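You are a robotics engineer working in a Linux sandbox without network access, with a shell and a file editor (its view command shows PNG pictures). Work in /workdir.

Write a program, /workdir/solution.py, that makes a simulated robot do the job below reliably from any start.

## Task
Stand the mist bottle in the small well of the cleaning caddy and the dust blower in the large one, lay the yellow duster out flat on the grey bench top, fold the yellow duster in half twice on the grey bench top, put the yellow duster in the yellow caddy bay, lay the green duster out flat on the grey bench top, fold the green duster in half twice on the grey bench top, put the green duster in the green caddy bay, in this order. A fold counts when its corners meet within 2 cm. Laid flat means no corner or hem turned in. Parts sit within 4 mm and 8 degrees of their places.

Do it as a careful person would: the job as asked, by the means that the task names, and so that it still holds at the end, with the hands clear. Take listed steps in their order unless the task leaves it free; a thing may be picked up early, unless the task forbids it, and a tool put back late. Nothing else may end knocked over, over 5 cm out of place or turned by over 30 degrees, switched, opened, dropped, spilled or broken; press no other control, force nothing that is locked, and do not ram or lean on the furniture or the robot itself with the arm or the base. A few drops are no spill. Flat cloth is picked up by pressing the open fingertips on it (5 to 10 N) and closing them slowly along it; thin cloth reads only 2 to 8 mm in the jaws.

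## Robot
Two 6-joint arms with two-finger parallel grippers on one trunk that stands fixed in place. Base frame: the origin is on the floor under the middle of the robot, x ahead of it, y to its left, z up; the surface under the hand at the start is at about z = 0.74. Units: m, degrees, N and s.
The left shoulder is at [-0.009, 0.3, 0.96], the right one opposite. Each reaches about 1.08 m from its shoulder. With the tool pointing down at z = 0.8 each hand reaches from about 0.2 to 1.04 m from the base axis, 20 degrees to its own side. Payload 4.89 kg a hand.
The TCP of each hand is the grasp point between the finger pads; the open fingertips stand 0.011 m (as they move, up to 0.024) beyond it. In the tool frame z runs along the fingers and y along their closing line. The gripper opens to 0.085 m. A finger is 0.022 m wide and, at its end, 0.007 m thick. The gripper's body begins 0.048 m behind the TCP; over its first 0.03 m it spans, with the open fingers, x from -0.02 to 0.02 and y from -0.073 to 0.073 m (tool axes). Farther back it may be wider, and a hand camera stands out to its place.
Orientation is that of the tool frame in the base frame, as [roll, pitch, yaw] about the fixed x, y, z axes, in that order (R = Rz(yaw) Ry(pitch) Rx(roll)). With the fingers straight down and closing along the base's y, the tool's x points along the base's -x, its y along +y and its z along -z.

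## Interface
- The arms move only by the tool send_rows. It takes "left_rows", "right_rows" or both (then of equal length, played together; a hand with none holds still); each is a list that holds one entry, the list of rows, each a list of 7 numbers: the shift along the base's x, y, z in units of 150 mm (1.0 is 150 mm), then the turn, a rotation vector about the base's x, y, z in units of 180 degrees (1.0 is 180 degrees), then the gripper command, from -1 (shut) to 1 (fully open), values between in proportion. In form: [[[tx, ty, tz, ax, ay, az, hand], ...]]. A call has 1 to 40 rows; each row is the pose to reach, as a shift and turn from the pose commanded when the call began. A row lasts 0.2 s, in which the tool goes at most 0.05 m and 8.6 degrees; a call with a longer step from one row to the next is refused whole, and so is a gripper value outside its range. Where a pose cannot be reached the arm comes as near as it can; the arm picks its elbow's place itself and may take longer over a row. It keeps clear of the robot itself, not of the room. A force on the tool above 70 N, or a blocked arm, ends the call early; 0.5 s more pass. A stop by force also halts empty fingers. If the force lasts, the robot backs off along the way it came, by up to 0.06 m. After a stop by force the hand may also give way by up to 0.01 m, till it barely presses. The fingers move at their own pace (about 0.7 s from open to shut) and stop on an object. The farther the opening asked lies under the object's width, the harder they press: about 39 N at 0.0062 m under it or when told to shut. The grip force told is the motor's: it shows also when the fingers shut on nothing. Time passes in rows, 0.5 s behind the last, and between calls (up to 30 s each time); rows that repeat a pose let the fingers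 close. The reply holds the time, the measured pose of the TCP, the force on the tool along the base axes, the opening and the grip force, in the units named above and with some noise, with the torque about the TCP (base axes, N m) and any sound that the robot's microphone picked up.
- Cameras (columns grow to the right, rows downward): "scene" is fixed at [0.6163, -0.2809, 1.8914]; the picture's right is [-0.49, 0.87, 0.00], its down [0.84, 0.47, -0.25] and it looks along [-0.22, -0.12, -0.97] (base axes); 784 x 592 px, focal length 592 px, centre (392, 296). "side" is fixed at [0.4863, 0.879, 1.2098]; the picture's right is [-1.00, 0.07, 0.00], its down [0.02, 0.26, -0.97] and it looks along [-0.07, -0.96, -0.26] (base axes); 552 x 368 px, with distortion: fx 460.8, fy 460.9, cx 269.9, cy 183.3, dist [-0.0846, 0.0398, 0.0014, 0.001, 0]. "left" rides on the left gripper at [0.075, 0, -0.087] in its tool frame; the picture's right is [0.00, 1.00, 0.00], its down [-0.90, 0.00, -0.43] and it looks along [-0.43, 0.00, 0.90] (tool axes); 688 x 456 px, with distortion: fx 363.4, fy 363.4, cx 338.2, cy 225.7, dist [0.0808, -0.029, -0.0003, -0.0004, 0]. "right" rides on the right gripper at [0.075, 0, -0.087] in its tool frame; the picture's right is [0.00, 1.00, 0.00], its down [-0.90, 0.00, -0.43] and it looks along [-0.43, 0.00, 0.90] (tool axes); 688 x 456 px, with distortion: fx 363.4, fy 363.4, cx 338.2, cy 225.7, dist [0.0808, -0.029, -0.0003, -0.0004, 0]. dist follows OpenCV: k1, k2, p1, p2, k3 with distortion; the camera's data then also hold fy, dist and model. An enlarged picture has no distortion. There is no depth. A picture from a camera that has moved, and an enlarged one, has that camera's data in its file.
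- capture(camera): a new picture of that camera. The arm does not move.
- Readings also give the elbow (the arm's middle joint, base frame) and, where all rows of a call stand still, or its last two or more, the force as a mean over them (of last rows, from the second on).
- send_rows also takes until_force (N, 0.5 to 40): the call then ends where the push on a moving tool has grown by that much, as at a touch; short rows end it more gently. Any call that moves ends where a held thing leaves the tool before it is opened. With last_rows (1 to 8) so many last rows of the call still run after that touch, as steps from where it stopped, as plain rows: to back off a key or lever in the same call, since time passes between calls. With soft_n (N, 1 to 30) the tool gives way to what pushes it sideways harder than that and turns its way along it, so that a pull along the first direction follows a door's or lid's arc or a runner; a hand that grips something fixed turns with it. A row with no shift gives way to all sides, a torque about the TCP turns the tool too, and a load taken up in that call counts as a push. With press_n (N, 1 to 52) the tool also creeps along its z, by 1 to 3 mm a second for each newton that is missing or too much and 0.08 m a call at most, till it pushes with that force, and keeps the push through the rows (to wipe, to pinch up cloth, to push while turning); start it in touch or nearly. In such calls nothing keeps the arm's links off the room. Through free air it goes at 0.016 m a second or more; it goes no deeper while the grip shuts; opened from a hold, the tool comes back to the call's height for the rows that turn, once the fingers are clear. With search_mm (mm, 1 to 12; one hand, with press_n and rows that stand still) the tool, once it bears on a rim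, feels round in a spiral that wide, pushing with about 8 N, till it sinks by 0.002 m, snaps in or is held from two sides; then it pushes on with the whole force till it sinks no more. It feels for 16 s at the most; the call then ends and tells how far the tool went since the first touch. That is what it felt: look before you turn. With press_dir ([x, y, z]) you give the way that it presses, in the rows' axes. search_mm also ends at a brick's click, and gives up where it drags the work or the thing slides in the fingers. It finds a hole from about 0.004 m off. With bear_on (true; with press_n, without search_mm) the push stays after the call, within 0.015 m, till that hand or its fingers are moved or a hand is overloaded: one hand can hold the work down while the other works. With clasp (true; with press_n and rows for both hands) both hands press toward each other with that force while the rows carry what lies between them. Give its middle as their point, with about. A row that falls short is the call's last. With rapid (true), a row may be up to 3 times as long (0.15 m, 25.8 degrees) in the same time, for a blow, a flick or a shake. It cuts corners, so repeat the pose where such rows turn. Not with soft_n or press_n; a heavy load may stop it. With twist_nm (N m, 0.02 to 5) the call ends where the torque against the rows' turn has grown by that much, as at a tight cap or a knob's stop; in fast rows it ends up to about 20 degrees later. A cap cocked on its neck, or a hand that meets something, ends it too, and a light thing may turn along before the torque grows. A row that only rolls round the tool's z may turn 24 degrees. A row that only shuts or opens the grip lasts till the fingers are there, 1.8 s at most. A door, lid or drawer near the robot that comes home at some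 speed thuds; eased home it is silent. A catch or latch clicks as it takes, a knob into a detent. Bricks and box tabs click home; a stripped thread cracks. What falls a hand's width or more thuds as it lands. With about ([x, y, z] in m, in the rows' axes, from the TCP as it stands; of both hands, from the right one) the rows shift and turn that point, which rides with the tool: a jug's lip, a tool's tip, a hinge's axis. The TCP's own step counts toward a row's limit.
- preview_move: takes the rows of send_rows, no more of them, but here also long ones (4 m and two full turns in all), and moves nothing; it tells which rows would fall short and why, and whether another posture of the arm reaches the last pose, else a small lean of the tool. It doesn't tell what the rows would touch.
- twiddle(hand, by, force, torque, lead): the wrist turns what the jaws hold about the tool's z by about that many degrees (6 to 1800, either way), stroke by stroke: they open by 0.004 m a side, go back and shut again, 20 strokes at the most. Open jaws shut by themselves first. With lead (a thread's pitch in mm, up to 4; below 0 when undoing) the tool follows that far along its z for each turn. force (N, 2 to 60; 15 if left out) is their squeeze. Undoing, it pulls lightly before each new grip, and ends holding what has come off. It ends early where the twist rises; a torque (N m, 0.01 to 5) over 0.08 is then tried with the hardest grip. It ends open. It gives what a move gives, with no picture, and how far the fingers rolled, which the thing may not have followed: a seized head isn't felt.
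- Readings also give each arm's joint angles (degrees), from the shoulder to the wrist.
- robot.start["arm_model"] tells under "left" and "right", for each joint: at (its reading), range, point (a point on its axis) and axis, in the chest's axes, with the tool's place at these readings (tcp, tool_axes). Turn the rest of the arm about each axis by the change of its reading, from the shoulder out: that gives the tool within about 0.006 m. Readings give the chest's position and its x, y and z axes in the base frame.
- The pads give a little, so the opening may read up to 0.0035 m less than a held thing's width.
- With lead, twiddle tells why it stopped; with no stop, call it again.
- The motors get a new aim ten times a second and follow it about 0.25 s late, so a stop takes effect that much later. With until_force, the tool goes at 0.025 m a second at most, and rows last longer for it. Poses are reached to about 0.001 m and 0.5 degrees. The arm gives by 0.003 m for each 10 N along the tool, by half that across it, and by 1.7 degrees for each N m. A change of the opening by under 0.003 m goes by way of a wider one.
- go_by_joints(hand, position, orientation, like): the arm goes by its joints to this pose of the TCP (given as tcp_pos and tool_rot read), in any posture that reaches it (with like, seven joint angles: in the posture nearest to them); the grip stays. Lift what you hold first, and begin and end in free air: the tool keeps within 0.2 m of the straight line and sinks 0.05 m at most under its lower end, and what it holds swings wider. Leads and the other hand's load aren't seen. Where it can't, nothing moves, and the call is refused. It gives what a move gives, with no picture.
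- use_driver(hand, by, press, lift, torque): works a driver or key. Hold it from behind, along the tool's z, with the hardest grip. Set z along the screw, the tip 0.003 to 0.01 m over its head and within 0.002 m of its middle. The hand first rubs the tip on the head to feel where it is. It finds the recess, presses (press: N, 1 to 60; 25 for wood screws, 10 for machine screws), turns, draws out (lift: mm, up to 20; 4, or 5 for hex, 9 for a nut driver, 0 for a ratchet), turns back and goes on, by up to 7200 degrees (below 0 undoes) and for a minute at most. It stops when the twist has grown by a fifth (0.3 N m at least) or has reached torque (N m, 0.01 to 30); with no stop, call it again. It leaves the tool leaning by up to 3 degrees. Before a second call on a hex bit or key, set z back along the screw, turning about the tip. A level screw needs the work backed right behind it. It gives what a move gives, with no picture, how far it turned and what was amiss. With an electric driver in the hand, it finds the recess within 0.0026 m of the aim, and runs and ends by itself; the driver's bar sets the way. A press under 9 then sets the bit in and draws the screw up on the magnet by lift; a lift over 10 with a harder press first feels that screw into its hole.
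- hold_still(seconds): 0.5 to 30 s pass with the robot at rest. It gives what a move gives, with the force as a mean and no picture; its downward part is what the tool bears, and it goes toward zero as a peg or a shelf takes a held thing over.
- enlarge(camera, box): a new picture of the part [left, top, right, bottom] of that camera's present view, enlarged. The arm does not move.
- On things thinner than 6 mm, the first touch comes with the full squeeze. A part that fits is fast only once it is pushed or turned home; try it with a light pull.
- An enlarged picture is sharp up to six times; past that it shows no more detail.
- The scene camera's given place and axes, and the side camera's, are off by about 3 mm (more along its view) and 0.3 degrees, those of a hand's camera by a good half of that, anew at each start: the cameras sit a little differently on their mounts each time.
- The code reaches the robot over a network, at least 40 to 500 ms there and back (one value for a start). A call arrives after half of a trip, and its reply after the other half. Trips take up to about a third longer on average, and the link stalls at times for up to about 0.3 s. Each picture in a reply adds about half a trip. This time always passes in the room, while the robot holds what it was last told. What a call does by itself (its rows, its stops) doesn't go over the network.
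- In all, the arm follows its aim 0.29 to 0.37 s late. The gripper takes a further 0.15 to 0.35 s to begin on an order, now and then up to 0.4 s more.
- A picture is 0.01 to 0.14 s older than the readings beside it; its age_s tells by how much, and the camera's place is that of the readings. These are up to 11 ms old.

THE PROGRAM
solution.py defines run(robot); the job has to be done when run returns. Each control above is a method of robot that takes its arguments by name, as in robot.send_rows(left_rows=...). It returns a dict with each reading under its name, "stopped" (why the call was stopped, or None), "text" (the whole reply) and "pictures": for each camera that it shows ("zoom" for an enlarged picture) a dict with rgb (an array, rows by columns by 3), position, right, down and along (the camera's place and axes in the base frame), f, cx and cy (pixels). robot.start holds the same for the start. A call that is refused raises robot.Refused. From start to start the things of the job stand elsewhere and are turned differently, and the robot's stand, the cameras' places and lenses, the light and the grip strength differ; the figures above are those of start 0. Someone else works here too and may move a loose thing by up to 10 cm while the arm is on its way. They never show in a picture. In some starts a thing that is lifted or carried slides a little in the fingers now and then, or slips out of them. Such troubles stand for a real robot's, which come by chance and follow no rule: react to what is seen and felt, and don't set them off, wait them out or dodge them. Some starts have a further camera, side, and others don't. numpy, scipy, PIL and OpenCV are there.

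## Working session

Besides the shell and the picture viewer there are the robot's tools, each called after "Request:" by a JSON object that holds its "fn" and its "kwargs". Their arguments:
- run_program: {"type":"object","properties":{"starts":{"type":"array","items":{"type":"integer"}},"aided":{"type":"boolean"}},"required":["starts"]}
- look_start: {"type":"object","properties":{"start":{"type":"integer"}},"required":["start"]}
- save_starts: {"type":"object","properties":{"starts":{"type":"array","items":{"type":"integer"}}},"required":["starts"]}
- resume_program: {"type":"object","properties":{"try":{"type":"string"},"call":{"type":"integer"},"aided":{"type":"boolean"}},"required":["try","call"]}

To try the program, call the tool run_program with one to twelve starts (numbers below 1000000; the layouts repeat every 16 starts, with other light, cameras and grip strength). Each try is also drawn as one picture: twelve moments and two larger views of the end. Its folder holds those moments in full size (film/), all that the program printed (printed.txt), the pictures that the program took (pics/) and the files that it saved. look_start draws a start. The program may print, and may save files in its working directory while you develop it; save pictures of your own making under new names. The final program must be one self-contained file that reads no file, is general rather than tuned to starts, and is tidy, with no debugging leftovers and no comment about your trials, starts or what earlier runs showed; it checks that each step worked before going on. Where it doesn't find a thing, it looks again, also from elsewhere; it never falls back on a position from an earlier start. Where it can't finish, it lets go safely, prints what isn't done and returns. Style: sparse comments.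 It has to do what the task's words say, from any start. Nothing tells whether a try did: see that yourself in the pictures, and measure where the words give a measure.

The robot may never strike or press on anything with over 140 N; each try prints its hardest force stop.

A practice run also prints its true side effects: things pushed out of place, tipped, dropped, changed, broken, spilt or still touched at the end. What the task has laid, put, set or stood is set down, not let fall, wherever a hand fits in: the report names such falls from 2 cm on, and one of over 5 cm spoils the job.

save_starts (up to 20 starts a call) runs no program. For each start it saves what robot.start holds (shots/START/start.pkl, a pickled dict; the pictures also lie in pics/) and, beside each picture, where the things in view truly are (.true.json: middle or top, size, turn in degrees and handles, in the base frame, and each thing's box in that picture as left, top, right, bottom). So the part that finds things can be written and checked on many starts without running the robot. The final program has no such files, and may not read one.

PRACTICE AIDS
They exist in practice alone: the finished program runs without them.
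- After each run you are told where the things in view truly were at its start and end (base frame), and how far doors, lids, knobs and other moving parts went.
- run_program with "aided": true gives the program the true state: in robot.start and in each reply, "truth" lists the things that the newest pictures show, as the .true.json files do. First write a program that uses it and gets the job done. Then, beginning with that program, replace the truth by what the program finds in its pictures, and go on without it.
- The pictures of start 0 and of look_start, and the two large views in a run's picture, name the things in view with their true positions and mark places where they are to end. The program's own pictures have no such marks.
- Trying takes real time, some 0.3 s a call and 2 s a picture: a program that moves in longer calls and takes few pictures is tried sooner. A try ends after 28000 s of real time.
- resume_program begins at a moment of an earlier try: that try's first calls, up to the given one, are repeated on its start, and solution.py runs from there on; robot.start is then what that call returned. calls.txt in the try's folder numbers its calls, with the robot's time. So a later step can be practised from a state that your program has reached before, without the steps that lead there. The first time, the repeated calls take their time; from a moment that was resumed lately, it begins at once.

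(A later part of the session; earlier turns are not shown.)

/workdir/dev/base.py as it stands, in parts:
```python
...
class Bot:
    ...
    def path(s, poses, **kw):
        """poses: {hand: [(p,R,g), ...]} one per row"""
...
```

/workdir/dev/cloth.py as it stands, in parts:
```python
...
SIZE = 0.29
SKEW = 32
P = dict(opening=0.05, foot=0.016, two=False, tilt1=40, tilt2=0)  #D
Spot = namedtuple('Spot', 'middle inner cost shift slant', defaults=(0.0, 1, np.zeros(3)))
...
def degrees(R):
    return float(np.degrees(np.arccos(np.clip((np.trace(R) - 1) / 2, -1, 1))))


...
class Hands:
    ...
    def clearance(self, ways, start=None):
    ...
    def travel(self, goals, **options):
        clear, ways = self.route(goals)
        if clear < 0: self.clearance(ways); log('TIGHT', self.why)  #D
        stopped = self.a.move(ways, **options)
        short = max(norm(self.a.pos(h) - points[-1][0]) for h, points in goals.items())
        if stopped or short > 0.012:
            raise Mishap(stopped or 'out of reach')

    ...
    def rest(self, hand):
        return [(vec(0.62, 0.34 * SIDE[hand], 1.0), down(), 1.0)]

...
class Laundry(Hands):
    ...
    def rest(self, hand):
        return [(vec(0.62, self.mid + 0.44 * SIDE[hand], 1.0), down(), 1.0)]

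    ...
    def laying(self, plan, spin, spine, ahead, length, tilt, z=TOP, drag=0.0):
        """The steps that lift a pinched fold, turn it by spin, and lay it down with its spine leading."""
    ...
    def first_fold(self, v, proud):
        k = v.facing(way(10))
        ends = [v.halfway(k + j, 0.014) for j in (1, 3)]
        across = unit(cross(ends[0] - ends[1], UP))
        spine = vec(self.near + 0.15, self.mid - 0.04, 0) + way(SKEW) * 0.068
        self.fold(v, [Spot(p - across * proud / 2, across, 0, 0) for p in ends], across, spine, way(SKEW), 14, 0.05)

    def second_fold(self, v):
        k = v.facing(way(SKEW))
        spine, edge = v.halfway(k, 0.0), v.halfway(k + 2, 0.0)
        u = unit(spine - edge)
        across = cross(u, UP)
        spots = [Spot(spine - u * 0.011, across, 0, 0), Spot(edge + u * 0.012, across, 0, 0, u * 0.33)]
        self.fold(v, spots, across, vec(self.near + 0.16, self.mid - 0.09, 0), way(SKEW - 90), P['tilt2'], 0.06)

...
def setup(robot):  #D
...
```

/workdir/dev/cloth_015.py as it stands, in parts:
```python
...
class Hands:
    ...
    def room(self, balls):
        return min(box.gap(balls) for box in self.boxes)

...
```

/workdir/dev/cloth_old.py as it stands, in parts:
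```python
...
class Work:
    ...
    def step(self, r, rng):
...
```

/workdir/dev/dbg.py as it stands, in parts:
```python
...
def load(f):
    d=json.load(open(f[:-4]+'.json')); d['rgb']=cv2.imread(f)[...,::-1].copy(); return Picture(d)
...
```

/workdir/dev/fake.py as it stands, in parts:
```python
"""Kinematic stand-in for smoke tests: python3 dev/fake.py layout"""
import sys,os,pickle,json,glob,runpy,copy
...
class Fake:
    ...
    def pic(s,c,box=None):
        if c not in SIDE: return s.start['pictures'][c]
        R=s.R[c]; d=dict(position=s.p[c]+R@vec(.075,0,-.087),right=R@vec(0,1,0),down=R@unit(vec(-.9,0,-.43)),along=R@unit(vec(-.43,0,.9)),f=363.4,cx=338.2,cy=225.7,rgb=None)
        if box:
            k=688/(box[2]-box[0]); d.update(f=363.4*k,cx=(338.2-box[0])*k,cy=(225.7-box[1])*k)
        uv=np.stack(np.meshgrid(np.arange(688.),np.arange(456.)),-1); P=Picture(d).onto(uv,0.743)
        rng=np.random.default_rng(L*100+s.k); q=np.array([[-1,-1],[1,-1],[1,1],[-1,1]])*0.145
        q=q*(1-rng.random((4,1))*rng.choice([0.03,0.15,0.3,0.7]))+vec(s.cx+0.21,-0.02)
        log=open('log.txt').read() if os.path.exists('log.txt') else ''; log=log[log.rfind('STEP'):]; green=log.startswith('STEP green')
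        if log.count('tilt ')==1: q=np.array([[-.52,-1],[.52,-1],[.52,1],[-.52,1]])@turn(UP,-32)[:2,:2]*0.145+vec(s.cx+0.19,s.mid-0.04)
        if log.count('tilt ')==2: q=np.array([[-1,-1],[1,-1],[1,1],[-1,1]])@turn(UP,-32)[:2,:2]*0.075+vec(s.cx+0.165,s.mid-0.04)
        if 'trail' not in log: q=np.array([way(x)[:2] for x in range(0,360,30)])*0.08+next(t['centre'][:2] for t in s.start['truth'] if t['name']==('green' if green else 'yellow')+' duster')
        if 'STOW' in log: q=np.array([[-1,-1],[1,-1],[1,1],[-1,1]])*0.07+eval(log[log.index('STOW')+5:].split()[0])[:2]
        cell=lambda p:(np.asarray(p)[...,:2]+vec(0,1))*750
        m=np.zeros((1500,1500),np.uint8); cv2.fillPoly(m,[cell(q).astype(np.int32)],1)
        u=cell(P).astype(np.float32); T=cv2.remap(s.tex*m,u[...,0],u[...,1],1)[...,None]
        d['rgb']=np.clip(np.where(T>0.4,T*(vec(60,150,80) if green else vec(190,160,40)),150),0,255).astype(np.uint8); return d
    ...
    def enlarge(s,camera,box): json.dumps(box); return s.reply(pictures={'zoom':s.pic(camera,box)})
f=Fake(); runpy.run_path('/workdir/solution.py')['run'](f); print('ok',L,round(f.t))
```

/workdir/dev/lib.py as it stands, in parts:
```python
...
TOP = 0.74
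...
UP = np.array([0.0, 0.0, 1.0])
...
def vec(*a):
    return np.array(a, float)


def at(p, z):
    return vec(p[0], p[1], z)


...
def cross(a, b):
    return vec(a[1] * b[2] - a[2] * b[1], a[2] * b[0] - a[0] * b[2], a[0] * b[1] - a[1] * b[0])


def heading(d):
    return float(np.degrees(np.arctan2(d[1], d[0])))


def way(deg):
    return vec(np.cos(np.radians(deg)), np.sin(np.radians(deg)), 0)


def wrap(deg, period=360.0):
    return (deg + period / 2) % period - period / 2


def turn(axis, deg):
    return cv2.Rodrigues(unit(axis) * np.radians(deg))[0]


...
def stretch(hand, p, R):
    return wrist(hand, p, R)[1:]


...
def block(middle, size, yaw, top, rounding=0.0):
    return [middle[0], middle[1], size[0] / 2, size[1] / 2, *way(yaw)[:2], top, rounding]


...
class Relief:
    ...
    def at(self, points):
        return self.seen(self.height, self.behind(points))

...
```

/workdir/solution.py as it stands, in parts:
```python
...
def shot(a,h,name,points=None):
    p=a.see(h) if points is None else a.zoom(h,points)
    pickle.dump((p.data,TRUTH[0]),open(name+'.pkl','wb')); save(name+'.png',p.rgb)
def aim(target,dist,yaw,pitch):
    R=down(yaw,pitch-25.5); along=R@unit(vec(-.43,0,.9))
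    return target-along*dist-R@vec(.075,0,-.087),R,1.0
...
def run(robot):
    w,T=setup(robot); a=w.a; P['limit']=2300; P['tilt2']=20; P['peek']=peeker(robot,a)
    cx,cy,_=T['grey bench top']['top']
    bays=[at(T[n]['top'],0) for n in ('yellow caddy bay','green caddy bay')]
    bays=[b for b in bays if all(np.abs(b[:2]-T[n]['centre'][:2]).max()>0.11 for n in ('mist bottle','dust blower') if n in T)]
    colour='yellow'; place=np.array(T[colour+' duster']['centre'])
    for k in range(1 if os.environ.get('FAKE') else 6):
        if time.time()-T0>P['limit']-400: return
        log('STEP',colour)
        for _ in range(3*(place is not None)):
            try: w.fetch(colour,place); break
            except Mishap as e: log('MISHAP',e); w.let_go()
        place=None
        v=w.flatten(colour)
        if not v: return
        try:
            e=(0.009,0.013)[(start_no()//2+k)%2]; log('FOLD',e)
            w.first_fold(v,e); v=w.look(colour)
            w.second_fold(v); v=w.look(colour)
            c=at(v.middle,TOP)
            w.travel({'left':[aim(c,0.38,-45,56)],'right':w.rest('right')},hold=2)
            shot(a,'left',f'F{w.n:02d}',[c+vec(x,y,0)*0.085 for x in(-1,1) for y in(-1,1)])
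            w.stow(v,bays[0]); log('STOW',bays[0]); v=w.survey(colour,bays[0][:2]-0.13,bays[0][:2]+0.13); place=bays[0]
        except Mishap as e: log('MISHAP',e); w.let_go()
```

```bash
cd /workdir && cat > /tmp/f3.py <<'EOF'
import sys,os; sys.path.insert(0,'/workdir/dev'); os.makedirs('/tmp/fake/000_start0',exist_ok=True); os.chdir('/tmp/fake/000_start0')
from cloth import *
import cloth, glob
def best(w,spots,across,spine,ahead,tilt,drag,opening=0.04):
    spin, options = wrap(heading(ahead) - heading(across)), []
    plans=list(itertools.islice(w.plans([[s] for s in spots], opening), 30))
    for (cost, plan), part in itertools.product(plans, (1, 0.6, 0.2)):
        steps = w.laying(plan, spin, spine, ahead, SIZE / 2 - opening / 2, tilt * part, drag=drag)
        bent = max(degrees(step[h][1] @ (turn(UP, spin * f) @ s.R).T) for step, f in zip(steps, (0, 0.5, 1, 1)) for h, s in plan.items())
        if all(-160 < stretch(h, *step[h][:2])[1] < 168 for step in steps for h in plan):
            options.append((cost + bent / 15 - part, plan, steps, tilt * part,bent))
    why=None
    for c, plan, steps, tilt,bent in sorted(options, key=lambda option: option[0])[:25]:
        cl=w.clearance({h: [s[h] for s in steps] for h in plan}, steps[0])
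        if cl>0: return f'n{len(plans)} cl {cl:.3f} bent {bent:.0f} tilt {tilt:.0f} '+str({h[0]:(round(wrap(s.yaw)),s.lean) for h,s in plan.items()})
        why=why or np.round(w.why[0],3)
    return f'none n{len(plans)} {len(options)} {why}'
for L in (0,3,2,12):
    os.makedirs(f'/tmp/fake/000_start{L}',exist_ok=True); os.chdir(f'/tmp/fake/000_start{L}')
    class R_: start=pickle.load(open(f'/workdir/shots/{L}/start.pkl','rb'))
    w,T=setup(R_); w.room.pop('mist bottle',0); w.room.pop('dust blower',0)
    cx,cy,_=T['grey bench top']['top']
    w.room['b']=[block((cx-0.31,cy+0.172),(0,0),0,0.86,0.02),block((cx-0.22,cy+0.172),(0,0),0,0.865,0.028)]
    for skew in (32,45,55):
      for dx,dy in ((0.15,-0.04),(0.15,0.02)):
        c=vec(w.near+dx,w.mid+dy,0); u=way(skew)
        f1=best(w,[Spot(vec(w.near+0.17,w.mid+s*0.13,0),way(0),0,0) for s in (1,-1)],way(0),c+u*0.068,u,14,0.05)
        spine,edge=c+u*0.068,c-u*0.085; across=cross(u,UP)
        f2=best(w,[Spot(spine - u * 0.011, across, 0, 0), Spot(edge + u * 0.012, across, 0, 0, u * 0.33)],across,c+across*0.06,across,20,0.06)
        print(L,skew,dx,dy,'|',f1,'|',f2)
EOF
python3 /tmp/f3.py
```

```text
Traceback (most recent call last):
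  File "/tmp/f3.py", line 29, in <module>
    f2=best(w,[Spot(spine - u * 0.011, across, 0, 0), Spot(edge + u * 0.012, across, 0, 0, u * 0.33)],across,c+across*0.06,across,20,0.06)
  File "/tmp/f3.py", line 16, in best
    why=why or np.round(w.why[0],3)
        ^^^^^^^^^^^^^^^^^^^^^^^^^^^
ValueError: The truth value of an array with more than one element is ambiguous. Use a.any() or a.all()
```

```bash
cd /workdir && sed -i 's/why=why or np.round(w.why\[0\],3)/why=why or str(np.round(w.why[0],3))/' /tmp/f3.py && python3 /tmp/f3.py
```

```text
0 32 0.15 -0.04 | n30 cl 0.025 bent 0 tilt 14 {'l': (-90, 0), 'r': (-90, 0)} | n8 cl 0.020 bent 0 tilt 20 {'l': (-148, -16), 'r': (32, 32)}
0 32 0.15 0.02 | n30 cl 0.022 bent 0 tilt 14 {'l': (-90, 0), 'r': (-90, 0)} | n11 cl 0.008 bent 2 tilt 20 {'l': (32, 0), 'r': (32, 32)}
0 45 0.15 -0.04 | n30 cl 0.021 bent 0 tilt 14 {'l': (-90, 0), 'r': (-90, 0)} | n10 cl 0.004 bent 2 tilt 20 {'l': (45, 8), 'r': (45, 32)}
0 45 0.15 0.02 | n30 cl 0.024 bent 0 tilt 14 {'l': (-90, 0), 'r': (-90, 0)} | n22 cl 0.014 bent 0 tilt 20 {'l': (45, 0), 'r': (45, 24)}
0 55 0.15 -0.04 | n30 cl 0.026 bent 0 tilt 14 {'l': (-90, 0), 'r': (-90, 0)} | n23 cl 0.013 bent 2 tilt 20 {'l': (55, 0), 'r': (55, 24)}
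0 55 0.15 0.02 | n30 cl 0.004 bent 0 tilt 14 {'l': (-90, 0), 'r': (-90, 0)} | n30 cl 0.019 bent 0 tilt 20 {'l': (55, 0), 'r': (55, 24)}
3 32 0.15 -0.04 | n30 cl 0.020 bent 0 tilt 14 {'l': (-90, 0), 'r': (-90, 0)} | n1 cl 0.004 bent 2 tilt 20 {'l': (-148, -24), 'r': (32, 32)}
3 32 0.15 0.02 | n30 cl 0.020 bent 0 tilt 14 {'l': (-90, 0), 'r': (-90, 0)} | n8 cl 0.018 bent 2 tilt 20 {'l': (-148, -8), 'r': (32, 24)}
3 45 0.15 -0.04 | n30 cl 0.019 bent 0 tilt 14 {'l': (-90, 0), 'r': (-90, 0)} | n1 cl 0.017 bent 4 tilt 20 {'l': (-135, -24), 'r': (45, 32)}
3 45 0.15 0.02 | n30 cl 0.025 bent 0 tilt 14 {'l': (-90, 0), 'r': (-90, 0)} | n16 cl 0.014 bent 4 tilt 20 {'l': (45, 0), 'r': (45, 24)}
3 55 0.15 -0.04 | n30 cl 0.026 bent 0 tilt 14 {'l': (-90, 0), 'r': (-90, 0)} | none n0 0 None
3 55 0.15 0.02 | n30 cl 0.004 bent 0 tilt 14 {'l': (-90, 0), 'r': (-90, 0)} | n23 cl 0.019 bent 2 tilt 20 {'l': (55, 0), 'r': (55, 24)}
2 32 0.15 -0.04 | n30 cl 0.014 bent 0 tilt 14 {'l': (-90, 0), 'r': (-90, 0)} | n16 cl 0.009 bent 0 tilt 20 {'l': (32, 0), 'r': (32, 24)}
2 32 0.15 0.02 | n30 cl 0.021 bent 0 tilt 14 {'l': (-90, 0), 'r': (-90, 0)} | n20 cl 0.008 bent 0 tilt 20 {'l': (32, 0), 'r': (32, 24)}
2 45 0.15 -0.04 | n30 cl 0.022 bent 0 tilt 14 {'l': (-90, 0), 'r': (-90, 0)} | n30 cl 0.017 bent 0 tilt 20 {'l': (45, 0), 'r': (45, 24)}
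2 45 0.15 0.02 | n30 cl 0.026 bent 0 tilt 14 {'l': (-90, 0), 'r': (-90, 0)} | n30 cl 0.015 bent 0 tilt 20 {'l': (45, 0), 'r': (45, 24)}
2 55 0.15 -0.04 | n30 cl 0.019 bent 0 tilt 14 {'l': (-90, 0), 'r': (-90, 0)} | n30 cl 0.020 bent 0 tilt 20 {'l': (55, 0), 'r': (55, 24)}
2 55 0.15 0.02 | n30 cl 0.021 bent 0 tilt 14 {'l': (-90, 0), 'r': (-90, 0)} | n30 cl 0.019 bent 0 tilt 20 {'l': (55, 0), 'r': (55, 24)}
12 32 0.15 -0.04 | n30 cl 0.014 bent 0 tilt 14 {'l': (-90, 0), 'r': (-90, 0)} | n16 cl 0.009 bent 0 tilt 20 {'l': (32, 0), 'r': (32, 24)}
12 32 0.15 0.02 | n30 cl 0.021 bent 0 tilt 14 {'l': (-90, 0), 'r': (-90, 0)} | n20 cl 0.008 bent 0 tilt 20 {'l': (32, 0), 'r': (32, 24)}
12 45 0.15 -0.04 | n30 cl 0.022 bent 0 tilt 14 {'l': (-90, 0), 'r': (-90, 0)} | n30 cl 0.017 bent 0 tilt 20 {'l': (45, 0), 'r': (45, 24)}
12 45 0.15 0.02 | n30 cl 0.026 bent 0 tilt 14 {'l': (-90, 0), 'r': (-90, 0)} | n30 cl 0.015 bent 0 tilt 20 {'l': (45, 0), 'r': (45, 24)}
12 55 0.15 -0.04 | n30 cl 0.019 bent 0 tilt 14 {'l': (-90, 0), 'r': (-90, 0)} | n30 cl 0.020 bent 0 tilt 20 {'l': (55, 0), 'r': (55, 24)}
12 55 0.15 0.02 | n30 cl 0.021 bent 0 tilt 14 {'l': (-90, 0), 'r': (-90, 0)} | n30 cl 0.019 bent 0 tilt 20 {'l': (55, 0), 'r': (55, 24)}
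```

```bash
cd /workdir && sed -i 's/for skew in (32,45,55)/for skew in (36,42)/; s/((0.15,-0.04),(0.15,0.02))/((0.165,0.02),(0.165,0.04),(0.175,0.04))/; s/u,14,0.05/u,14,0.04/; s/for L in (0,3,2,12)/for L in (0,3,12)/' /tmp/f3.py && python3 /tmp/f3.py
```

```text
0 36 0.165 0.02 | n30 cl 0.026 bent 0 tilt 14 {'l': (-90, 0), 'r': (-90, 0)} | n12 cl 0.008 bent 4 tilt 20 {'l': (36, 0), 'r': (36, 32)}
0 36 0.165 0.04 | n30 cl 0.026 bent 0 tilt 14 {'l': (-90, 0), 'r': (-90, 0)} | n12 cl 0.009 bent 2 tilt 20 {'l': (36, 0), 'r': (36, 32)}
0 36 0.175 0.04 | n30 cl 0.025 bent 0 tilt 14 {'l': (-90, 0), 'r': (-90, 0)} | n12 cl 0.006 bent 4 tilt 20 {'l': (36, 0), 'r': (36, 32)}
0 42 0.165 0.02 | n30 cl 0.032 bent 0 tilt 14 {'l': (-90, 0), 'r': (-90, 0)} | n16 cl 0.007 bent 4 tilt 20 {'l': (42, 0), 'r': (42, 24)}
0 42 0.165 0.04 | n30 cl 0.031 bent 0 tilt 14 {'l': (-90, 0), 'r': (-90, 0)} | n16 cl 0.007 bent 2 tilt 20 {'l': (42, 0), 'r': (42, 24)}
0 42 0.175 0.04 | n30 cl 0.024 bent 0 tilt 14 {'l': (-90, 0), 'r': (-90, 0)} | n16 cl 0.005 bent 4 tilt 20 {'l': (42, 0), 'r': (42, 24)}
3 36 0.165 0.02 | n30 cl 0.025 bent 0 tilt 14 {'l': (-90, 0), 'r': (-90, 0)} | n10 cl 0.005 bent 0 tilt 20 {'l': (-144, -16), 'r': (36, 24)}
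3 36 0.165 0.04 | n30 cl 0.026 bent 0 tilt 14 {'l': (-90, 0), 'r': (-90, 0)} | n8 cl 0.015 bent 2 tilt 20 {'l': (-144, -8), 'r': (36, 24)}
3 36 0.175 0.04 | n30 cl 0.027 bent 0 tilt 14 {'l': (-90, 0), 'r': (-90, 0)} | n8 cl 0.003 bent 0 tilt 20 {'l': (-144, -16), 'r': (36, 24)}
3 42 0.165 0.02 | n30 cl 0.025 bent 0 tilt 14 {'l': (-90, 0), 'r': (-90, 0)} | n10 cl 0.017 bent 4 tilt 20 {'l': (-138, -8), 'r': (42, 24)}
3 42 0.165 0.04 | n30 cl 0.026 bent 0 tilt 14 {'l': (-90, 0), 'r': (-90, 0)} | n10 cl 0.015 bent 0 tilt 20 {'l': (-138, -16), 'r': (42, 24)}
3 42 0.175 0.04 | n30 cl 0.025 bent 0 tilt 14 {'l': (-90, 0), 'r': (-90, 0)} | n10 cl 0.013 bent 0 tilt 20 {'l': (-138, -16), 'r': (42, 24)}
12 36 0.165 0.02 | n30 cl 0.019 bent 0 tilt 14 {'l': (-90, 0), 'r': (-90, 0)} | n20 cl 0.009 bent 0 tilt 20 {'l': (36, 0), 'r': (36, 24)}
12 36 0.165 0.04 | n30 cl 0.020 bent 0 tilt 14 {'l': (-90, 0), 'r': (-90, 0)} | n20 cl 0.009 bent 0 tilt 20 {'l': (36, 0), 'r': (36, 24)}
12 36 0.175 0.04 | n30 cl 0.020 bent 0 tilt 14 {'l': (-90, 0), 'r': (-90, 0)} | n20 cl 0.008 bent 0 tilt 20 {'l': (36, 0), 'r': (36, 24)}
12 42 0.165 0.02 | n30 cl 0.026 bent 0 tilt 14 {'l': (-90, 0), 'r': (-90, 0)} | n30 cl 0.013 bent 0 tilt 20 {'l': (42, 0), 'r': (42, 24)}
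12 42 0.165 0.04 | n30 cl 0.027 bent 0 tilt 14 {'l': (-90, 0), 'r': (-90, 0)} | n30 cl 0.012 bent 0 tilt 20 {'l': (42, 0), 'r': (42, 24)}
12 42 0.175 0.04 | n30 cl 0.024 bent 0 tilt 14 {'l': (-90, 0), 'r': (-90, 0)} | n29 cl 0.012 bent 0 tilt 20 {'l': (42, 0), 'r': (42, 24)}
```

```bash
cd /workdir && python3 - <<'EOF'
s=open('dev/cloth.py').read()
s=s.replace("SKEW = 32","SKEW = 42")
s=s.replace("spine = vec(self.near + 0.15, self.mid - 0.04, 0) + way(SKEW) * 0.068","spine = vec(self.near + 0.17, self.mid + 0.03, 0) + way(SKEW) * 0.068")
s=s.replace("spine, way(SKEW), 14, 0.05)","spine, way(SKEW), 14, 0.04)")
s=s.replace("vec(self.near + 0.16, self.mid - 0.09, 0), way(SKEW - 90)","vec(self.near + 0.2, self.mid - 0.02, 0), way(SKEW - 90)")
open('dev/cloth.py','w').write(s)
s=open('dev/fake.py').read()
s=s.replace("turn(UP,-32)[:2,:2]*0.145+vec(s.cx+0.19,s.mid-0.04)","turn(UP,-42)[:2,:2]*0.145+vec(s.cx+0.2,s.mid+0.025)").replace("turn(UP,-32)[:2,:2]*0.075+vec(s.cx+0.165,s.mid-0.04)","turn(UP,-42)[:2,:2]*0.075+vec(s.cx+0.187,s.mid+0.03)")
open('dev/fake.py','w').write(s)
EOF
for L in 0 2 3 4 12 13 14; do python3 dev/fake.py $L 2>&1 | tail -3; grep -E "tilt|MISHAP|TIGHT|STOW" /tmp/fake/000_start$L/log.txt | cut -c1-200; done
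```

```text
ok 0 164
[86|7|c48] tilt 14 -0.1011 {left:(89.89 0 0) right:(89.89 0 0)}
[111|8|c62] tilt 20 -0.0376 {left:(42.91 0 0) right:(42.91 24 0)}
[160|10|c88] STOW [0.585,-0.192,0.]
ok 2 224
[147|11|c80] tilt 14 -0.1123 {left:(-88.77 0 0) right:(-88.77 0 0)}
[171|13|c94] tilt 20 -0.1716 {left:(42.84 0 0) right:(42.84 24 0)}
[220|15|c120] STOW [0.342,-0.142,0.]
ok 3 109
[30|4|c16] tilt 14 -0.1043 {left:(-89.57 0 0) right:(-89.57 0 0)}
[54|5|c30] tilt 20 0.5667 {left:(-136.7 -16 0) right:(43.28 24 0)}
[105|7|c56] STOW [0.585,-0.242,0.]
ok 4 1342
[1266|90|c700] tilt 14 -0.1121 {left:(-88.79 0 0) right:(-88.79 0 0)}
[1290|92|c714] tilt 20 -0.03723 {left:(42.94 0 0) right:(42.94 24 0)}
[1338|94|c740] STOW [0.585,-0.192,0.]
ok 12 139
[64|7|c34] tilt 14 -0.1037 {left:(-89.63 0 0) right:(-89.63 0 0)}
[87|10|c48] tilt 20 -0.1702 {left:(42.98 0 0) right:(42.98 24 0)}
[135|11|c74] STOW [0.534,-0.042,0.]
ok 13 175
[96|9|c52] tilt 14 -0.1057 {left:(-89.43 0 0) right:(-89.43 0 0)}
[120|11|c66] tilt 20 0.7 {left:(-136.8 -16 0) right:(43.24 24 0)}
[171|12|c92] STOW [0.585,-0.242,0.]
ok 14 583
[505|29|c282] tilt 14 -0.1095 {left:(-89.05 0 0) right:(-89.05 0 0)}
[529|30|c296] tilt 20 -0.03749 {left:(42.92 0 0) right:(42.92 24 0)}
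[579|32|c322] STOW [0.392,-0.192,0.]
```

```bash
cd /workdir && python3 - <<'EOF'
s=open('solution.py').read()
s=s.replace("aim(c,0.38,-45,56)","aim(c,0.36,-20,52)").replace("P['limit']=2300","P['limit']=2000")
s=s.replace("place=bays[0]\n","place=bays[0]\n            c=at(v.middle,TOP); w.travel({'left':[aim(c,0.36,-45,35)],'right':w.rest('right')},hold=2)\n            shot(a,'left',f'G{w.n:02d}',[c+vec(x,y,0)*0.085 for x in(-1,1) for y in(-1,1)])\n")
open('solution.py','w').write(s)
EOF
for L in 0 2 3 12 13; do python3 dev/fake.py $L 2>&1 | tail -3; grep -E "MISHAP|TIGHT" /tmp/fake/000_start$L/log.txt | cut -c1-200; done
```

```text
ok 0 167
ok 2 228
ok 3 113
ok 12 142
ok 13 179
```

Request:
{"fn": "run_program", "kwargs": {"starts": [80,96,82,98,83,99,84,92,108,77,93,78], "aided": true}}

```text
start 80: the program ran to its end; ended at 647 s after 303 calls; force stops 0; side effects: cloth yellow is still touched; picture: runs/018_start80/film.png
truly, at the start (base frame, m): mist bottle middle [0.444, -0.123, 0.8], turned -54.0 degrees; dust blower middle [0.593, -0.365, 0.799], turned -172.0 degrees; yellow duster middle [0.555, -0.772, 0.765]; grey bench top top [0.648, -0.227, 0.74], turned -90.0 degrees; yellow caddy bay top [0.585, -0.192, 0.744], turned -90.0 degrees; green duster middle [0.712, -0.797, 0.762]; green caddy bay top [0.392, -0.192, 0.744], turned -90.0 degrees; cleaning caddy middle [0.488, -0.155, 0.753], turned -90.0 degrees; teal t-shirt middle [0.607, 0.325, 0.774]
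truly, at the end (base frame, m): mist bottle middle [0.444, -0.123, 0.8], turned -54.0 degrees; dust blower middle [0.593, -0.365, 0.799], turned -172.0 degrees; yellow duster middle [0.787, 0.072, 0.75]; grey bench top top [0.648, -0.227, 0.74], turned -90.0 degrees; yellow caddy bay top [0.585, -0.192, 0.744], turned -90.0 degrees; green duster middle [0.712, -0.797, 0.761]; cleaning caddy middle [0.488, -0.155, 0.753], turned -90.0 degrees; teal t-shirt middle [0.607, 0.325, 0.774]; wash basket middle [0.51, 0.332, 0.775], turned -90.0 degrees; teal t-shirt middle [0.413, 0.34, 0.774]

start 96: the program ran to its end; ended at 590 s after 267 calls; force stops 0; side effects: cloth yellow is still touched; picture: runs/018_start96/film.png
truly, at the start (base frame, m): mist bottle middle [0.444, -0.123, 0.8], turned -54.0 degrees; dust blower middle [0.593, -0.365, 0.799], turned -172.0 degrees; yellow duster middle [0.555, -0.772, 0.765]; grey bench top top [0.648, -0.227, 0.74], turned -90.0 degrees; yellow caddy bay top [0.585, -0.192, 0.744], turned -90.0 degrees; green duster middle [0.712, -0.797, 0.762]; green caddy bay top [0.392, -0.192, 0.744], turned -90.0 degrees; cleaning caddy middle [0.488, -0.155, 0.753], turned -90.0 degrees; cloth tub middle [0.644, -0.78, 0.765], turned -99.0 degrees
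truly, at the end (base frame, m): mist bottle middle [0.444, -0.123, 0.8], turned -54.0 degrees; dust blower middle [0.593, -0.365, 0.799], turned -172.0 degrees; yellow duster middle [0.938, -0.041, 0.747]; grey bench top top [0.648, -0.227, 0.74], turned -90.0 degrees; yellow caddy bay top [0.585, -0.192, 0.744], turned -90.0 degrees; green duster middle [0.712, -0.797, 0.761]; green caddy bay top [0.392, -0.192, 0.744], turned -90.0 degrees; teal t-shirt middle [0.607, 0.325, 0.774]

start 82: the program ran to its end; ended at 718 s after 305 calls; force stops 0; side effects: none; picture: runs/018_start82/film.png
truly, at the start (base frame, m): mist bottle middle [0.577, -0.19, 0.8], turned 116.0 degrees; dust blower middle [0.449, 0.076, 0.799], turned 167.0 degrees; yellow duster middle [0.668, -0.475, 0.765]; grey bench top top [0.598, -0.177, 0.74], turned -90.0 degrees; yellow caddy bay top [0.535, -0.142, 0.744], turned -90.0 degrees; green duster middle [0.513, -0.439, 0.762]; green caddy bay top [0.342, -0.142, 0.744], turned -90.0 degrees; cleaning caddy middle [0.438, -0.105, 0.753], turned -90.0 degrees; cloth tub middle [0.58, -0.46, 0.765], turned 77.0 degrees
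truly, at the end (base frame, m): mist bottle middle [0.577, -0.19, 0.8], turned 116.0 degrees; dust blower middle [0.449, 0.076, 0.799], turned 167.0 degrees; yellow duster middle [0.346, -0.161, 0.752]; grey bench top top [0.598, -0.177, 0.74], turned -90.0 degrees; yellow caddy bay top [0.535, -0.142, 0.744], turned -90.0 degrees; green duster middle [0.514, -0.439, 0.761]; green caddy bay top [0.342, -0.142, 0.744], turned -90.0 degrees; cloth tub middle [0.58, -0.46, 0.765], turned 77.0 degrees; cleaning caddy middle [0.438, -0.105, 0.753], turned -90.0 degrees

start 98: the program ran to its end; ended at 713 s after 322 calls; force stops 0; side effects: none; picture: runs/018_start98/film.png
truly, at the start (base frame, m): mist bottle middle [0.577, -0.19, 0.8], turned 116.0 degrees; dust blower middle [0.449, 0.076, 0.799], turned 167.0 degrees; yellow duster middle [0.668, -0.475, 0.765]; grey bench top top [0.598, -0.177, 0.74], turned -90.0 degrees; yellow caddy bay top [0.535, -0.142, 0.744], turned -90.0 degrees; green duster middle [0.513, -0.439, 0.762]; green caddy bay top [0.342, -0.142, 0.744], turned -90.0 degrees; cleaning caddy middle [0.438, -0.105, 0.753], turned -90.0 degrees; cloth tub middle [0.58, -0.46, 0.765], turned 77.0 degrees
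truly, at the end (base frame, m): mist bottle middle [0.577, -0.19, 0.8], turned 116.0 degrees; dust blower middle [0.449, 0.076, 0.799], turned 167.0 degrees; yellow duster middle [0.346, -0.154, 0.754]; grey bench top top [0.598, -0.177, 0.74], turned -90.0 degrees; yellow caddy bay top [0.535, -0.142, 0.744], turned -90.0 degrees; green duster middle [0.513, -0.439, 0.761]; green caddy bay top [0.342, -0.142, 0.744], turned -90.0 degrees; cloth tub middle [0.58, -0.46, 0.765], turned 77.0 degrees; cleaning caddy middle [0.438, -0.105, 0.753], turned -90.0 degrees

start 83: the program ran to its end; ended at 576 s after 253 calls; force stops 0; side effects: none; picture: runs/018_start83/film.png
truly, at the start (base frame, m): mist bottle middle [0.415, 0.122, 0.758], turned -88.0 degrees; dust blower middle [0.696, -0.403, 0.799], turned -126.0 degrees; yellow duster middle [0.513, -0.762, 0.765]; grey bench top top [0.648, -0.277, 0.74], turned -90.0 degrees; yellow caddy bay top [0.585, -0.242, 0.744], turned -90.0 degrees; green duster middle [0.67, -0.733, 0.762]; green caddy bay top [0.392, -0.242, 0.744], turned -90.0 degrees; cleaning caddy middle [0.488, -0.205, 0.753], turned -90.0 degrees; cloth tub middle [0.599, -0.74, 0.765], turned -80.0 degrees
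truly, at the end (base frame, m): mist bottle middle [0.415, 0.122, 0.758], turned -88.0 degrees; dust blower middle [0.696, -0.403, 0.799], turned -126.0 degrees; yellow duster middle [0.606, -0.255, 0.754]; grey bench top top [0.648, -0.277, 0.74], turned -90.0 degrees; yellow caddy bay top [0.585, -0.242, 0.744], turned -90.0 degrees; green duster middle [0.669, -0.733, 0.761]; green caddy bay top [0.392, -0.242, 0.744], turned -90.0 degrees; cleaning caddy middle [0.488, -0.205, 0.753], turned -90.0 degrees; cloth tub middle [0.599, -0.74, 0.765], turned -80.0 degrees

start 99: the program ran to its end; ended at 629 s after 276 calls; force stops 1, the hardest at 70 N; side effects: cloth yellow is still touched; picture: runs/018_start99/film.png
truly, at the start (base frame, m): mist bottle middle [0.415, 0.122, 0.758], turned -88.0 degrees; dust blower middle [0.696, -0.403, 0.799], turned -126.0 degrees; yellow duster middle [0.513, -0.762, 0.765]; grey bench top top [0.648, -0.277, 0.74], turned -90.0 degrees; yellow caddy bay top [0.585, -0.242, 0.744], turned -90.0 degrees; green duster middle [0.67, -0.733, 0.762]; green caddy bay top [0.392, -0.242, 0.744], turned -90.0 degrees; cloth tub middle [0.599, -0.74, 0.765], turned -80.0 degrees; cleaning caddy middle [0.488, -0.205, 0.753], turned -90.0 degrees
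truly, at the end (base frame, m): mist bottle middle [0.415, 0.122, 0.758], turned -88.0 degrees; dust blower middle [0.696, -0.403, 0.799], turned -126.0 degrees; yellow duster middle [0.938, -0.043, 0.748]; grey bench top top [0.648, -0.277, 0.74], turned -90.0 degrees; yellow caddy bay top [0.585, -0.242, 0.744], turned -90.0 degrees; green duster middle [0.669, -0.733, 0.761]; green caddy bay top [0.392, -0.242, 0.744], turned -90.0 degrees; teal t-shirt middle [0.608, 0.277, 0.774]; cleaning caddy middle [0.488, -0.205, 0.753], turned -90.0 degrees

start 84: the program ran to its end; ended at 732 s after 289 calls; force stops 1, the hardest at 70 N; side effects: cloth yellow is still touched; picture: runs/018_start84/film.png
truly, at the start (base frame, m): mist bottle middle [0.456, -0.312, 0.796], turned -171.0 degrees; dust blower middle [0.534, -0.043, 0.811], turned 86.0 degrees; yellow duster middle [0.534, -0.71, 0.765]; grey bench top top [0.648, -0.227, 0.74], turned -90.0 degrees; yellow caddy bay top [0.585, -0.192, 0.744], turned -90.0 degrees; green duster middle [0.689, -0.746, 0.762]; green caddy bay top [0.392, -0.192, 0.744], turned -90.0 degrees; cleaning caddy middle [0.488, -0.155, 0.753], turned -90.0 degrees
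truly, at the end (base frame, m): mist bottle middle [0.456, -0.312, 0.796], turned -171.0 degrees; dust blower middle [0.534, -0.043, 0.811], turned 86.0 degrees; yellow duster middle [0.828, 0.005, 0.743]; grey bench top top [0.648, -0.227, 0.74], turned -90.0 degrees; yellow caddy bay top [0.585, -0.192, 0.744], turned -90.0 degrees; green duster middle [0.688, -0.746, 0.761]; green caddy bay top [0.392, -0.192, 0.744], turned -90.0 degrees; cleaning caddy middle [0.488, -0.155, 0.753], turned -90.0 degrees; teal t-shirt middle [0.607, 0.325, 0.774]; wash basket middle [0.51, 0.333, 0.775], turned -90.0 degrees; teal t-shirt middle [0.412, 0.34, 0.774]

start 92: the program ran to its end; ended at 637 s after 264 calls; force stops 0; side effects: none; picture: runs/018_start92/film.png
truly, at the start (base frame, m): mist bottle middle [0.425, 0.108, 0.766], turned -68.0 degrees; dust blower middle [0.509, 0.191, 0.799], turned 46.0 degrees; yellow duster middle [0.595, -0.363, 0.765]; grey bench top top [0.598, -0.077, 0.74], turned -90.0 degrees; yellow caddy bay top [0.534, -0.042, 0.744], turned -90.0 degrees; green duster middle [0.438, -0.389, 0.762]; green caddy bay top [0.341, -0.042, 0.744], turned -90.0 degrees; cleaning caddy middle [0.438, -0.005, 0.753], turned -90.0 degrees; cloth tub middle [0.509, -0.383, 0.765], turned 99.0 degrees
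truly, at the end (base frame, m): mist bottle middle [0.425, 0.108, 0.766], turned -66.0 degrees; dust blower middle [0.509, 0.191, 0.799], turned 46.0 degrees; yellow duster middle [0.554, -0.05, 0.757]; grey bench top top [0.598, -0.077, 0.74], turned -90.0 degrees; yellow caddy bay top [0.534, -0.042, 0.744], turned -90.0 degrees; green duster middle [0.439, -0.388, 0.761]; green caddy bay top [0.341, -0.042, 0.744], turned -90.0 degrees; cleaning caddy middle [0.438, -0.005, 0.753], turned -90.0 degrees; cloth tub middle [0.509, -0.383, 0.765], turned 99.0 degrees

start 108: the program ran to its end; ended at 662 s after 311 calls; force stops 0; side effects: cloth yellow is still touched; picture: runs/018_start108/film.png
truly, at the start (base frame, m): mist bottle middle [0.425, 0.108, 0.766], turned -68.0 degrees; dust blower middle [0.509, 0.191, 0.799], turned 46.0 degrees; yellow duster middle [0.595, -0.363, 0.765]; grey bench top top [0.598, -0.077, 0.74], turned -90.0 degrees; yellow caddy bay top [0.534, -0.042, 0.744], turned -90.0 degrees; green duster middle [0.438, -0.389, 0.762]; green caddy bay top [0.341, -0.042, 0.744], turned -90.0 degrees; cleaning caddy middle [0.438, -0.005, 0.753], turned -90.0 degrees; cloth tub middle [0.509, -0.383, 0.765], turned 99.0 degrees
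truly, at the end (base frame, m): mist bottle middle [0.414, 0.108, 0.765], turned -24.0 degrees; dust blower middle [0.509, 0.191, 0.799], turned 46.0 degrees; yellow duster middle [0.823, -0.004, 0.743]; grey bench top top [0.598, -0.077, 0.74], turned -90.0 degrees; yellow caddy bay top [0.527, -0.04, 0.744], turned -89.0 degrees; green duster middle [0.439, -0.389, 0.761]; green caddy bay top [0.334, -0.045, 0.744], turned -89.0 degrees

start 77: the program ran to its end; ended at 637 s after 266 calls; force stops 0; side effects: cloth yellow is still touched; picture: runs/018_start77/film.png
truly, at the start (base frame, m): mist bottle middle [0.449, -0.048, 0.796], turned 102.0 degrees; dust blower middle [0.649, -0.386, 0.799], turned -50.0 degrees; yellow duster middle [0.649, -0.582, 0.765]; grey bench top top [0.648, -0.277, 0.74], turned -90.0 degrees; yellow caddy bay top [0.585, -0.242, 0.744], turned -90.0 degrees; green duster middle [0.493, -0.611, 0.762]; green caddy bay top [0.392, -0.242, 0.744], turned -90.0 degrees; cloth tub middle [0.563, -0.604, 0.765], turned 101.0 degrees; cleaning caddy middle [0.488, -0.205, 0.753], turned -90.0 degrees
truly, at the end (base frame, m): mist bottle middle [0.449, -0.048, 0.796], turned 102.0 degrees; dust blower middle [0.649, -0.386, 0.799], turned -50.0 degrees; yellow duster middle [0.842, -0.018, 0.75]; grey bench top top [0.648, -0.277, 0.74], turned -90.0 degrees; yellow caddy bay top [0.585, -0.242, 0.744], turned -90.0 degrees; green duster middle [0.493, -0.611, 0.761]; green caddy bay top [0.392, -0.242, 0.744], turned -90.0 degrees; cleaning caddy middle [0.488, -0.205, 0.753], turned -90.0 degrees; teal t-shirt middle [0.607, 0.275, 0.774]; wash basket middle [0.51, 0.282, 0.775], turned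 -90.0 degrees; teal t-shirt middle [0.413, 0.29, 0.774]

start 93: the program ran to its end; ended at 682 s after 313 calls; force stops 0; side effects: cloth yellow is still touched; picture: runs/018_start93/film.png
truly, at the start (base frame, m): mist bottle middle [0.449, -0.048, 0.796], turned 102.0 degrees; dust blower middle [0.649, -0.386, 0.799], turned -50.0 degrees; yellow duster middle [0.649, -0.582, 0.765]; grey bench top top [0.648, -0.277, 0.74], turned -90.0 degrees; yellow caddy bay top [0.585, -0.242, 0.744], turned -90.0 degrees; green duster middle [0.493, -0.611, 0.762]; green caddy bay top [0.392, -0.242, 0.744], turned -90.0 degrees; cleaning caddy middle [0.488, -0.205, 0.753], turned -90.0 degrees; cloth tub middle [0.563, -0.604, 0.765], turned 101.0 degrees; teal t-shirt middle [0.607, 0.275, 0.774]; wash basket middle [0.51, 0.282, 0.775], turned -90.0 degrees; teal t-shirt middle [0.413, 0.29, 0.774]
truly, at the end (base frame, m): mist bottle middle [0.449, -0.048, 0.796], turned 102.0 degrees; dust blower middle [0.649, -0.386, 0.799], turned -50.0 degrees; yellow duster middle [0.827, -0.048, 0.742]; grey bench top top [0.648, -0.277, 0.74], turned -90.0 degrees; yellow caddy bay top [0.566, -0.244, 0.744], turned -89.0 degrees; green duster middle [0.493, -0.611, 0.761]; green caddy bay top [0.373, -0.248, 0.744], turned -89.0 degrees; teal t-shirt middle [0.607, 0.275, 0.774]; cleaning caddy middle [0.469, -0.209, 0.753], turned -89.0 degrees; wash basket middle [0.51, 0.282, 0.775], turned -90.0 degrees; teal t-shirt middle [0.413, 0.29, 0.774]

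start 78: the program ran to its end; ended at 801 s after 359 calls; force stops 0; side effects: none; picture: runs/018_start78/film.png
truly, at the start (base frame, m): mist bottle middle [0.604, -0.214, 0.8], turned -43.0 degrees; dust blower middle [0.656, -0.367, 0.799], turned -107.0 degrees; yellow duster middle [0.396, -0.7, 0.765]; grey bench top top [0.648, -0.227, 0.74], turned -90.0 degrees; yellow caddy bay top [0.585, -0.192, 0.744], turned -90.0 degrees; green duster middle [0.555, -0.683, 0.762]; green caddy bay top [0.392, -0.192, 0.744], turned -90.0 degrees; cloth tub middle [0.484, -0.685, 0.765], turned -84.0 degrees; cleaning caddy middle [0.488, -0.155, 0.753], turned -90.0 degrees
truly, at the end (base frame, m): mist bottle middle [0.604, -0.214, 0.8], turned -43.0 degrees; dust blower middle [0.656, -0.367, 0.799], turned -107.0 degrees; yellow duster middle [0.417, -0.184, 0.759]; grey bench top top [0.648, -0.227, 0.74], turned -90.0 degrees; yellow caddy bay top [0.585, -0.192, 0.744], turned -90.0 degrees; green duster middle [0.554, -0.683, 0.761]; green caddy bay top [0.392, -0.192, 0.744], turned -90.0 degrees; cleaning caddy middle [0.488, -0.155, 0.753], turned -90.0 degrees; cloth tub middle [0.484, -0.685, 0.765], turned -84.0 degrees
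```

```bash
cd /workdir && cat dev/story.py dev/pick.py && python3 dev/story.py 018 | cut -c1-900; ls runs/018_start*/[FG]*.png
```

```text
import sys,glob,re
run=sys.argv[1]
for d in sorted(glob.glob(f'/workdir/runs/{run}_start*'),key=lambda d:int(re.findall(r'\d+',d)[-1])):
    if len(sys.argv)>2 and d.split('start')[-1] not in sys.argv[2].split(','): continue
    out=[]
    for l in open(d+'/log.txt'):
        w=l.split()
        if len(w)<2: continue
        if w[1]=='look': out.append(f"[{w[2][1:]}:{float(w[5]):.2f}]")
        elif w[1]=='taut': out.append(f"{float(w[2])*100:.0f}{'+' if w[8]=='True' else '-'}")
        elif w[1]=='kind' and w[2]!='A': out[-1]+=w[2]
        elif w[1]=='drawn': out.append('d')
        elif w[1]=='rub': out.append('r')
        elif w[1]=='MISHAP': out.append('M('+' '.join(w[2:7])[:22]+')')
        elif w[1] in('tilt','TRIAL','AGAIN','TIGHT','CRASH','cannot','trail','FOLD','STEP'): out.append(w[1]+(w[2] if w[1] in('tilt','STEP','FOLD') else ''))
    print(d.split('start')[-1],l.split()[0],' '.join(out).replace('trail','T'))
import sys,cv2,numpy as np
# pick.py run cols width start:L ...   (picture over height map, cropped to the cloth)
run,cols,w=sys.argv[1],int(sys.argv[2]),int(sys.argv[3]); ims=[]; both='rgb' not in sys.argv
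for x in sys.argv[4:]:
    if ':' not in x: continue
    s,ls=x.split(':')
    for l in ls.split(','):
        im=cv2.imread(f'/workdir/runs/{run}_start{s}/L{int(l):02d}.png'); W=im.shape[1]//2
        ys,xs=np.nonzero(im[:,W:].max(2)); m=(int((xs.min()+xs.max())/2),int((ys.min()+ys.max())/2)); n=int(max(np.ptp(xs),np.ptp(ys)))+40
        a,b=[cv2.resize(cv2.getRectSubPix(np.ascontiguousarray(x),(n,n),m),(w,w),interpolation=cv2.INTER_AREA) for x in (im[:,:W],im[:,W:])]
        cv2.putText(a,f'{s}:{l}',(4,w-5),0,0.5,(255,255,255),1); ims.append(np.vstack([a,b]) if both else a)
ims+=[ims[0]*0]*(-len(ims)%cols)
cv2.imwrite('/tmp/m.png',np.vstack([np.hstack(ims[i:i+cols]) for i in range(0,len(ims),cols)]))
77 [635|2067|c265] STEPyellow [01:0.20] T [02:0.23] 11+ [03:0.24] 33- M(stopped in row 7 (left) [04:0.30] 14+ [05:0.42] 17- [06:0.42] 15- [07:0.44] T [08:0.35] 15- [09:0.38] 14- [10:0.38] T [11:0.45] 18- [12:0.43] 13- [13:0.37] T [14:0.41] 10+ [15:0.33] 10- [16:0.32] T [17:0.40] 17- [18:0.78] 18- [19:0.77] 9-
78 [796|2112|c357] STEPyellow [01:0.20] T [02:0.28] 13- [03:0.29] 21- [04:0.24] T [05:0.39] 13- [06:0.51] 13+ [07:0.73] 19- [08:0.77] 16+ [09:0.84] d d [10:0.88] r [11:0.87] 20- [12:0.95] d d [13:0.93] r [14:0.92] d [15:0.93] 19- [16:0.95] d [17:0.92] r [18:0.91] 19- [19:0.88] d d [20:0.92] r [21:0.90] 19- [22:0.92] d [23:0.93] r [24:0.86] 18- [25:0.86] d d [26:0.92] r [27:0.87] cannot d cannot [28:0.94] FOLD0.013 tilt14 [29:0.44] tilt20 [30:0.28] [31:0.24]
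80 [647|2059|c303] STEPyellow [01:0.20] T [02:0.16] 21+ [03:0.24] 15- [04:0.41] 20- [05:0.43] 20- [06:0.54] 19+ [07:0.83] 21- [08:0.95] d d [09:0.95] d [10:1.01] FOLD0.009 tilt14 [11:0.48] tilt20 [12:0.25] [13:0.30] STEPyellow [14:0.28] T [15:0.30] 19- [16:0.32] 12+ [17:0.33] T [18:0.41] 19+ [19:0.52] 17- [20:0.52] 18- [21:0.48] T [22:0.43] 12-
82 [713|1959|c303] STEPyellow [01:0.20] T [02:0.23] 35- [03:0.44] 19+ [04:0.56] 19+ [05:0.96] d [06:0.98] FOLD0.013 tilt14 [07:0.46] tilt20 [08:0.25] [09:0.24] STEPyellow [10:0.24] T [11:0.38] 28- [12:0.49] 22+ [13:0.92] d d [14:0.96] r [15:0.95] d [16:0.95] r [17:0.94] d [18:0.96] M(stopped in row 14 (rig) T [19:0.53] 23+ [20:0.95] d d [21:0.92] r [22:0.91] d d [23:0.97] FOLD0.009 tilt14 [24:0.49] tilt20 [25:0.25] [26:0.23]
83 [572|1778|c251] STEPyellow [01:0.20] T [02:0.59] 20+ [03:0.93] d d [04:1.01] FOLD0.013 tilt14 [05:0.44] tilt20 [06:0.24] [07:0.28] STEPyellow [08:0.29] T [09:0.30] 11- [10:0.29] 16+ [11:0.35] 17- [12:0.49] 19- [13:0.51] 19- [14:0.52] T [15:0.58] 21- [16:0.99] FOLD0.009 tilt14 [17:0.50] tilt20 [18:0.27] [19:0.32]
84 [732|2188|c289] STEPyellow [01:0.21] T [02:0.31] 17- [03:0.50] 22+ [04:0.58] 17- [05:0.88] d M(stopped in row 11 (rig) [06:0.88] d [07:0.97] FOLD0.009 tilt14 [08:0.45] tilt20 [09:0.25] [10:0.29] STEPyellow [11:0.30] T [12:0.21] 11- [13:0.21] 4+ [14:0.17] T [15:0.16] 9- [16:0.29] 19+ [17:0.50] 13- [18:0.59] 18- [19:0.89] d d [20:0.93] d d [21:0.97] d d [22:0.95] 19-
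92 [633|1841|c262] STEPyellow [01:0.20] T [02:0.44] 17+ [03:0.85] 20- [04:0.98] d [05:1.01] FOLD0.009 tilt14 [06:0.51] tilt20 [07:0.28] [08:0.31] STEPyellow [09:0.31] T [10:0.38] 8+ [11:0.36] 27- [12:0.46] 20+ [13:0.93] d [14:0.99] r [15:0.96] 18- [16:0.90] d d [17:0.98] d [18:0.99] FOLD0.013 tilt14 [19:0.49] tilt20 [20:0.25] [21:0.30]
93 [682|2050|c313] STEPyellow [01:0.20] T [02:0.25] 17+ [03:0.30] 16- [04:0.67] 21- [05:0.97] FOLD0.009 tilt14 [06:0.50] tilt20 [07:0.24] [08:0.30] STEPyellow [09:0.30] T [10:0.32] 6- TIGHT [11:0.26] 6+ [12:0.23] T [13:0.55] 24+ [14:0.55] 17- [15:0.86] d d [16:0.89] r M(out of reach left [0.6) [17:0.87] d [18:0.83] 20- [19:0.89] d d [20:0.88] r [21:0.86] 24+ [22:0.89] cannot d d [23:0.87] r [24:0.85] 21+ [25:0.82] 20-
96 [590|2022|c267] STEPyellow [01:0.21] T [02:0.23] 13+ M(stopped in row 6 (righ) T [03:0.39] 20- [04:0.49] 17- [05:0.95] d d [06:1.00] FOLD0.009 tilt14 [07:0.48] tilt20 [08:0.24] [09:0.23] STEPyellow [10:0.22] T [11:0.20] 6+ [12:0.23] 4- [13:0.41] 22- [14:0.43] 22- [15:0.44] T [16:0.40] 18- [17:0.40] 16- [18:0.31] T [19:0.42] 18+
98 [708|1825|c320] STEPyellow [01:0.20] T [02:0.41] 14+ [03:0.27] 11+ [04:0.41] T [05:0.59] 19+ [06:0.97] d TIGHT [07:0.92] r M(out of reach left [0.6) [08:0.91] d d [09:0.94] r [10:0.93] d d [11:0.98] 19+ [12:0.96] d d [13:0.96] r [14:0.94] 19+ [15:0.96] d [16:0.91] r [17:0.90] 19+ [18:0.91] d d [19:0.96] r [20:0.94] 19+ [21:0.98] d [22:0.93] r [23:0.91] 18+ [24:0.95] d d [25:0.96] FOLD0.013 tilt14 [26:0.44] tilt20 [27:0.23] [28:0.23]
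99 [628|2010|c276] STEPyellow [01:0.20] T [02:0.23] 15- [03:0.32] 20+ [04:0.37] 13- [05:0.68] 20- [06:0.93] d d [07:0.96] d [08:0.97] FOLD0.013 tilt14 [09:0.48] tilt20 [10:0.24] [11:0.28] STEPyellow [12:0.29] T [13:0.19] 11+ [14:0.46] M(stopped in row 14 (rig) [15:0.20] 13- [16:0.31] T [17:0.34] 21- [18:0.30] 20- [19:0.34] T [20:0.45] 23+ [21:0.48] 21+
108 [662|2063|c311] STEPyellow [01:0.20] T [02:0.36] 22+ [03:0.93] d [04:0.99] FOLD0.009 tilt14 [05:0.50] tilt20 [06:0.26] [07:0.24] STEPyellow [08:0.24] T [09:0.21] 7- [10:0.20] 4- [11:0.19] T [12:0.23] 5+ TIGHT [13:0.25] 16- [14:0.37] 21+ [15:0.48] 21+ [16:0.49] 21+ [17:0.50] T [18:0.45] 19- [19:0.89] d d [20:0.94] r [21:0.93] d d [22:0.98] r [23:0.95] d [24:0.95] 20+
runs/018_start108/F06.png
runs/018_start108/G07.png
runs/018_start78/F30.png
runs/018_start78/G31.png
runs/018_start80/F12.png
runs/018_start80/G13.png
runs/018_start82/F08.png
runs/018_start82/F25.png
runs/018_start82/G09.png
runs/018_start82/G26.png
runs/018_start83/F06.png
runs/018_start83/F18.png
runs/018_start83/G07.png
runs/018_start83/G19.png
runs/018_start84/F09.png
runs/018_start84/G10.png
runs/018_start92/F07.png
runs/018_start92/F20.png
runs/018_start92/G08.png
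runs/018_start92/G21.png
runs/018_start93/F07.png
runs/018_start93/G08.png
runs/018_start96/F08.png
runs/018_start96/G09.png
runs/018_start98/F27.png
runs/018_start98/G28.png
runs/018_start99/F10.png
runs/018_start99/G11.png
```

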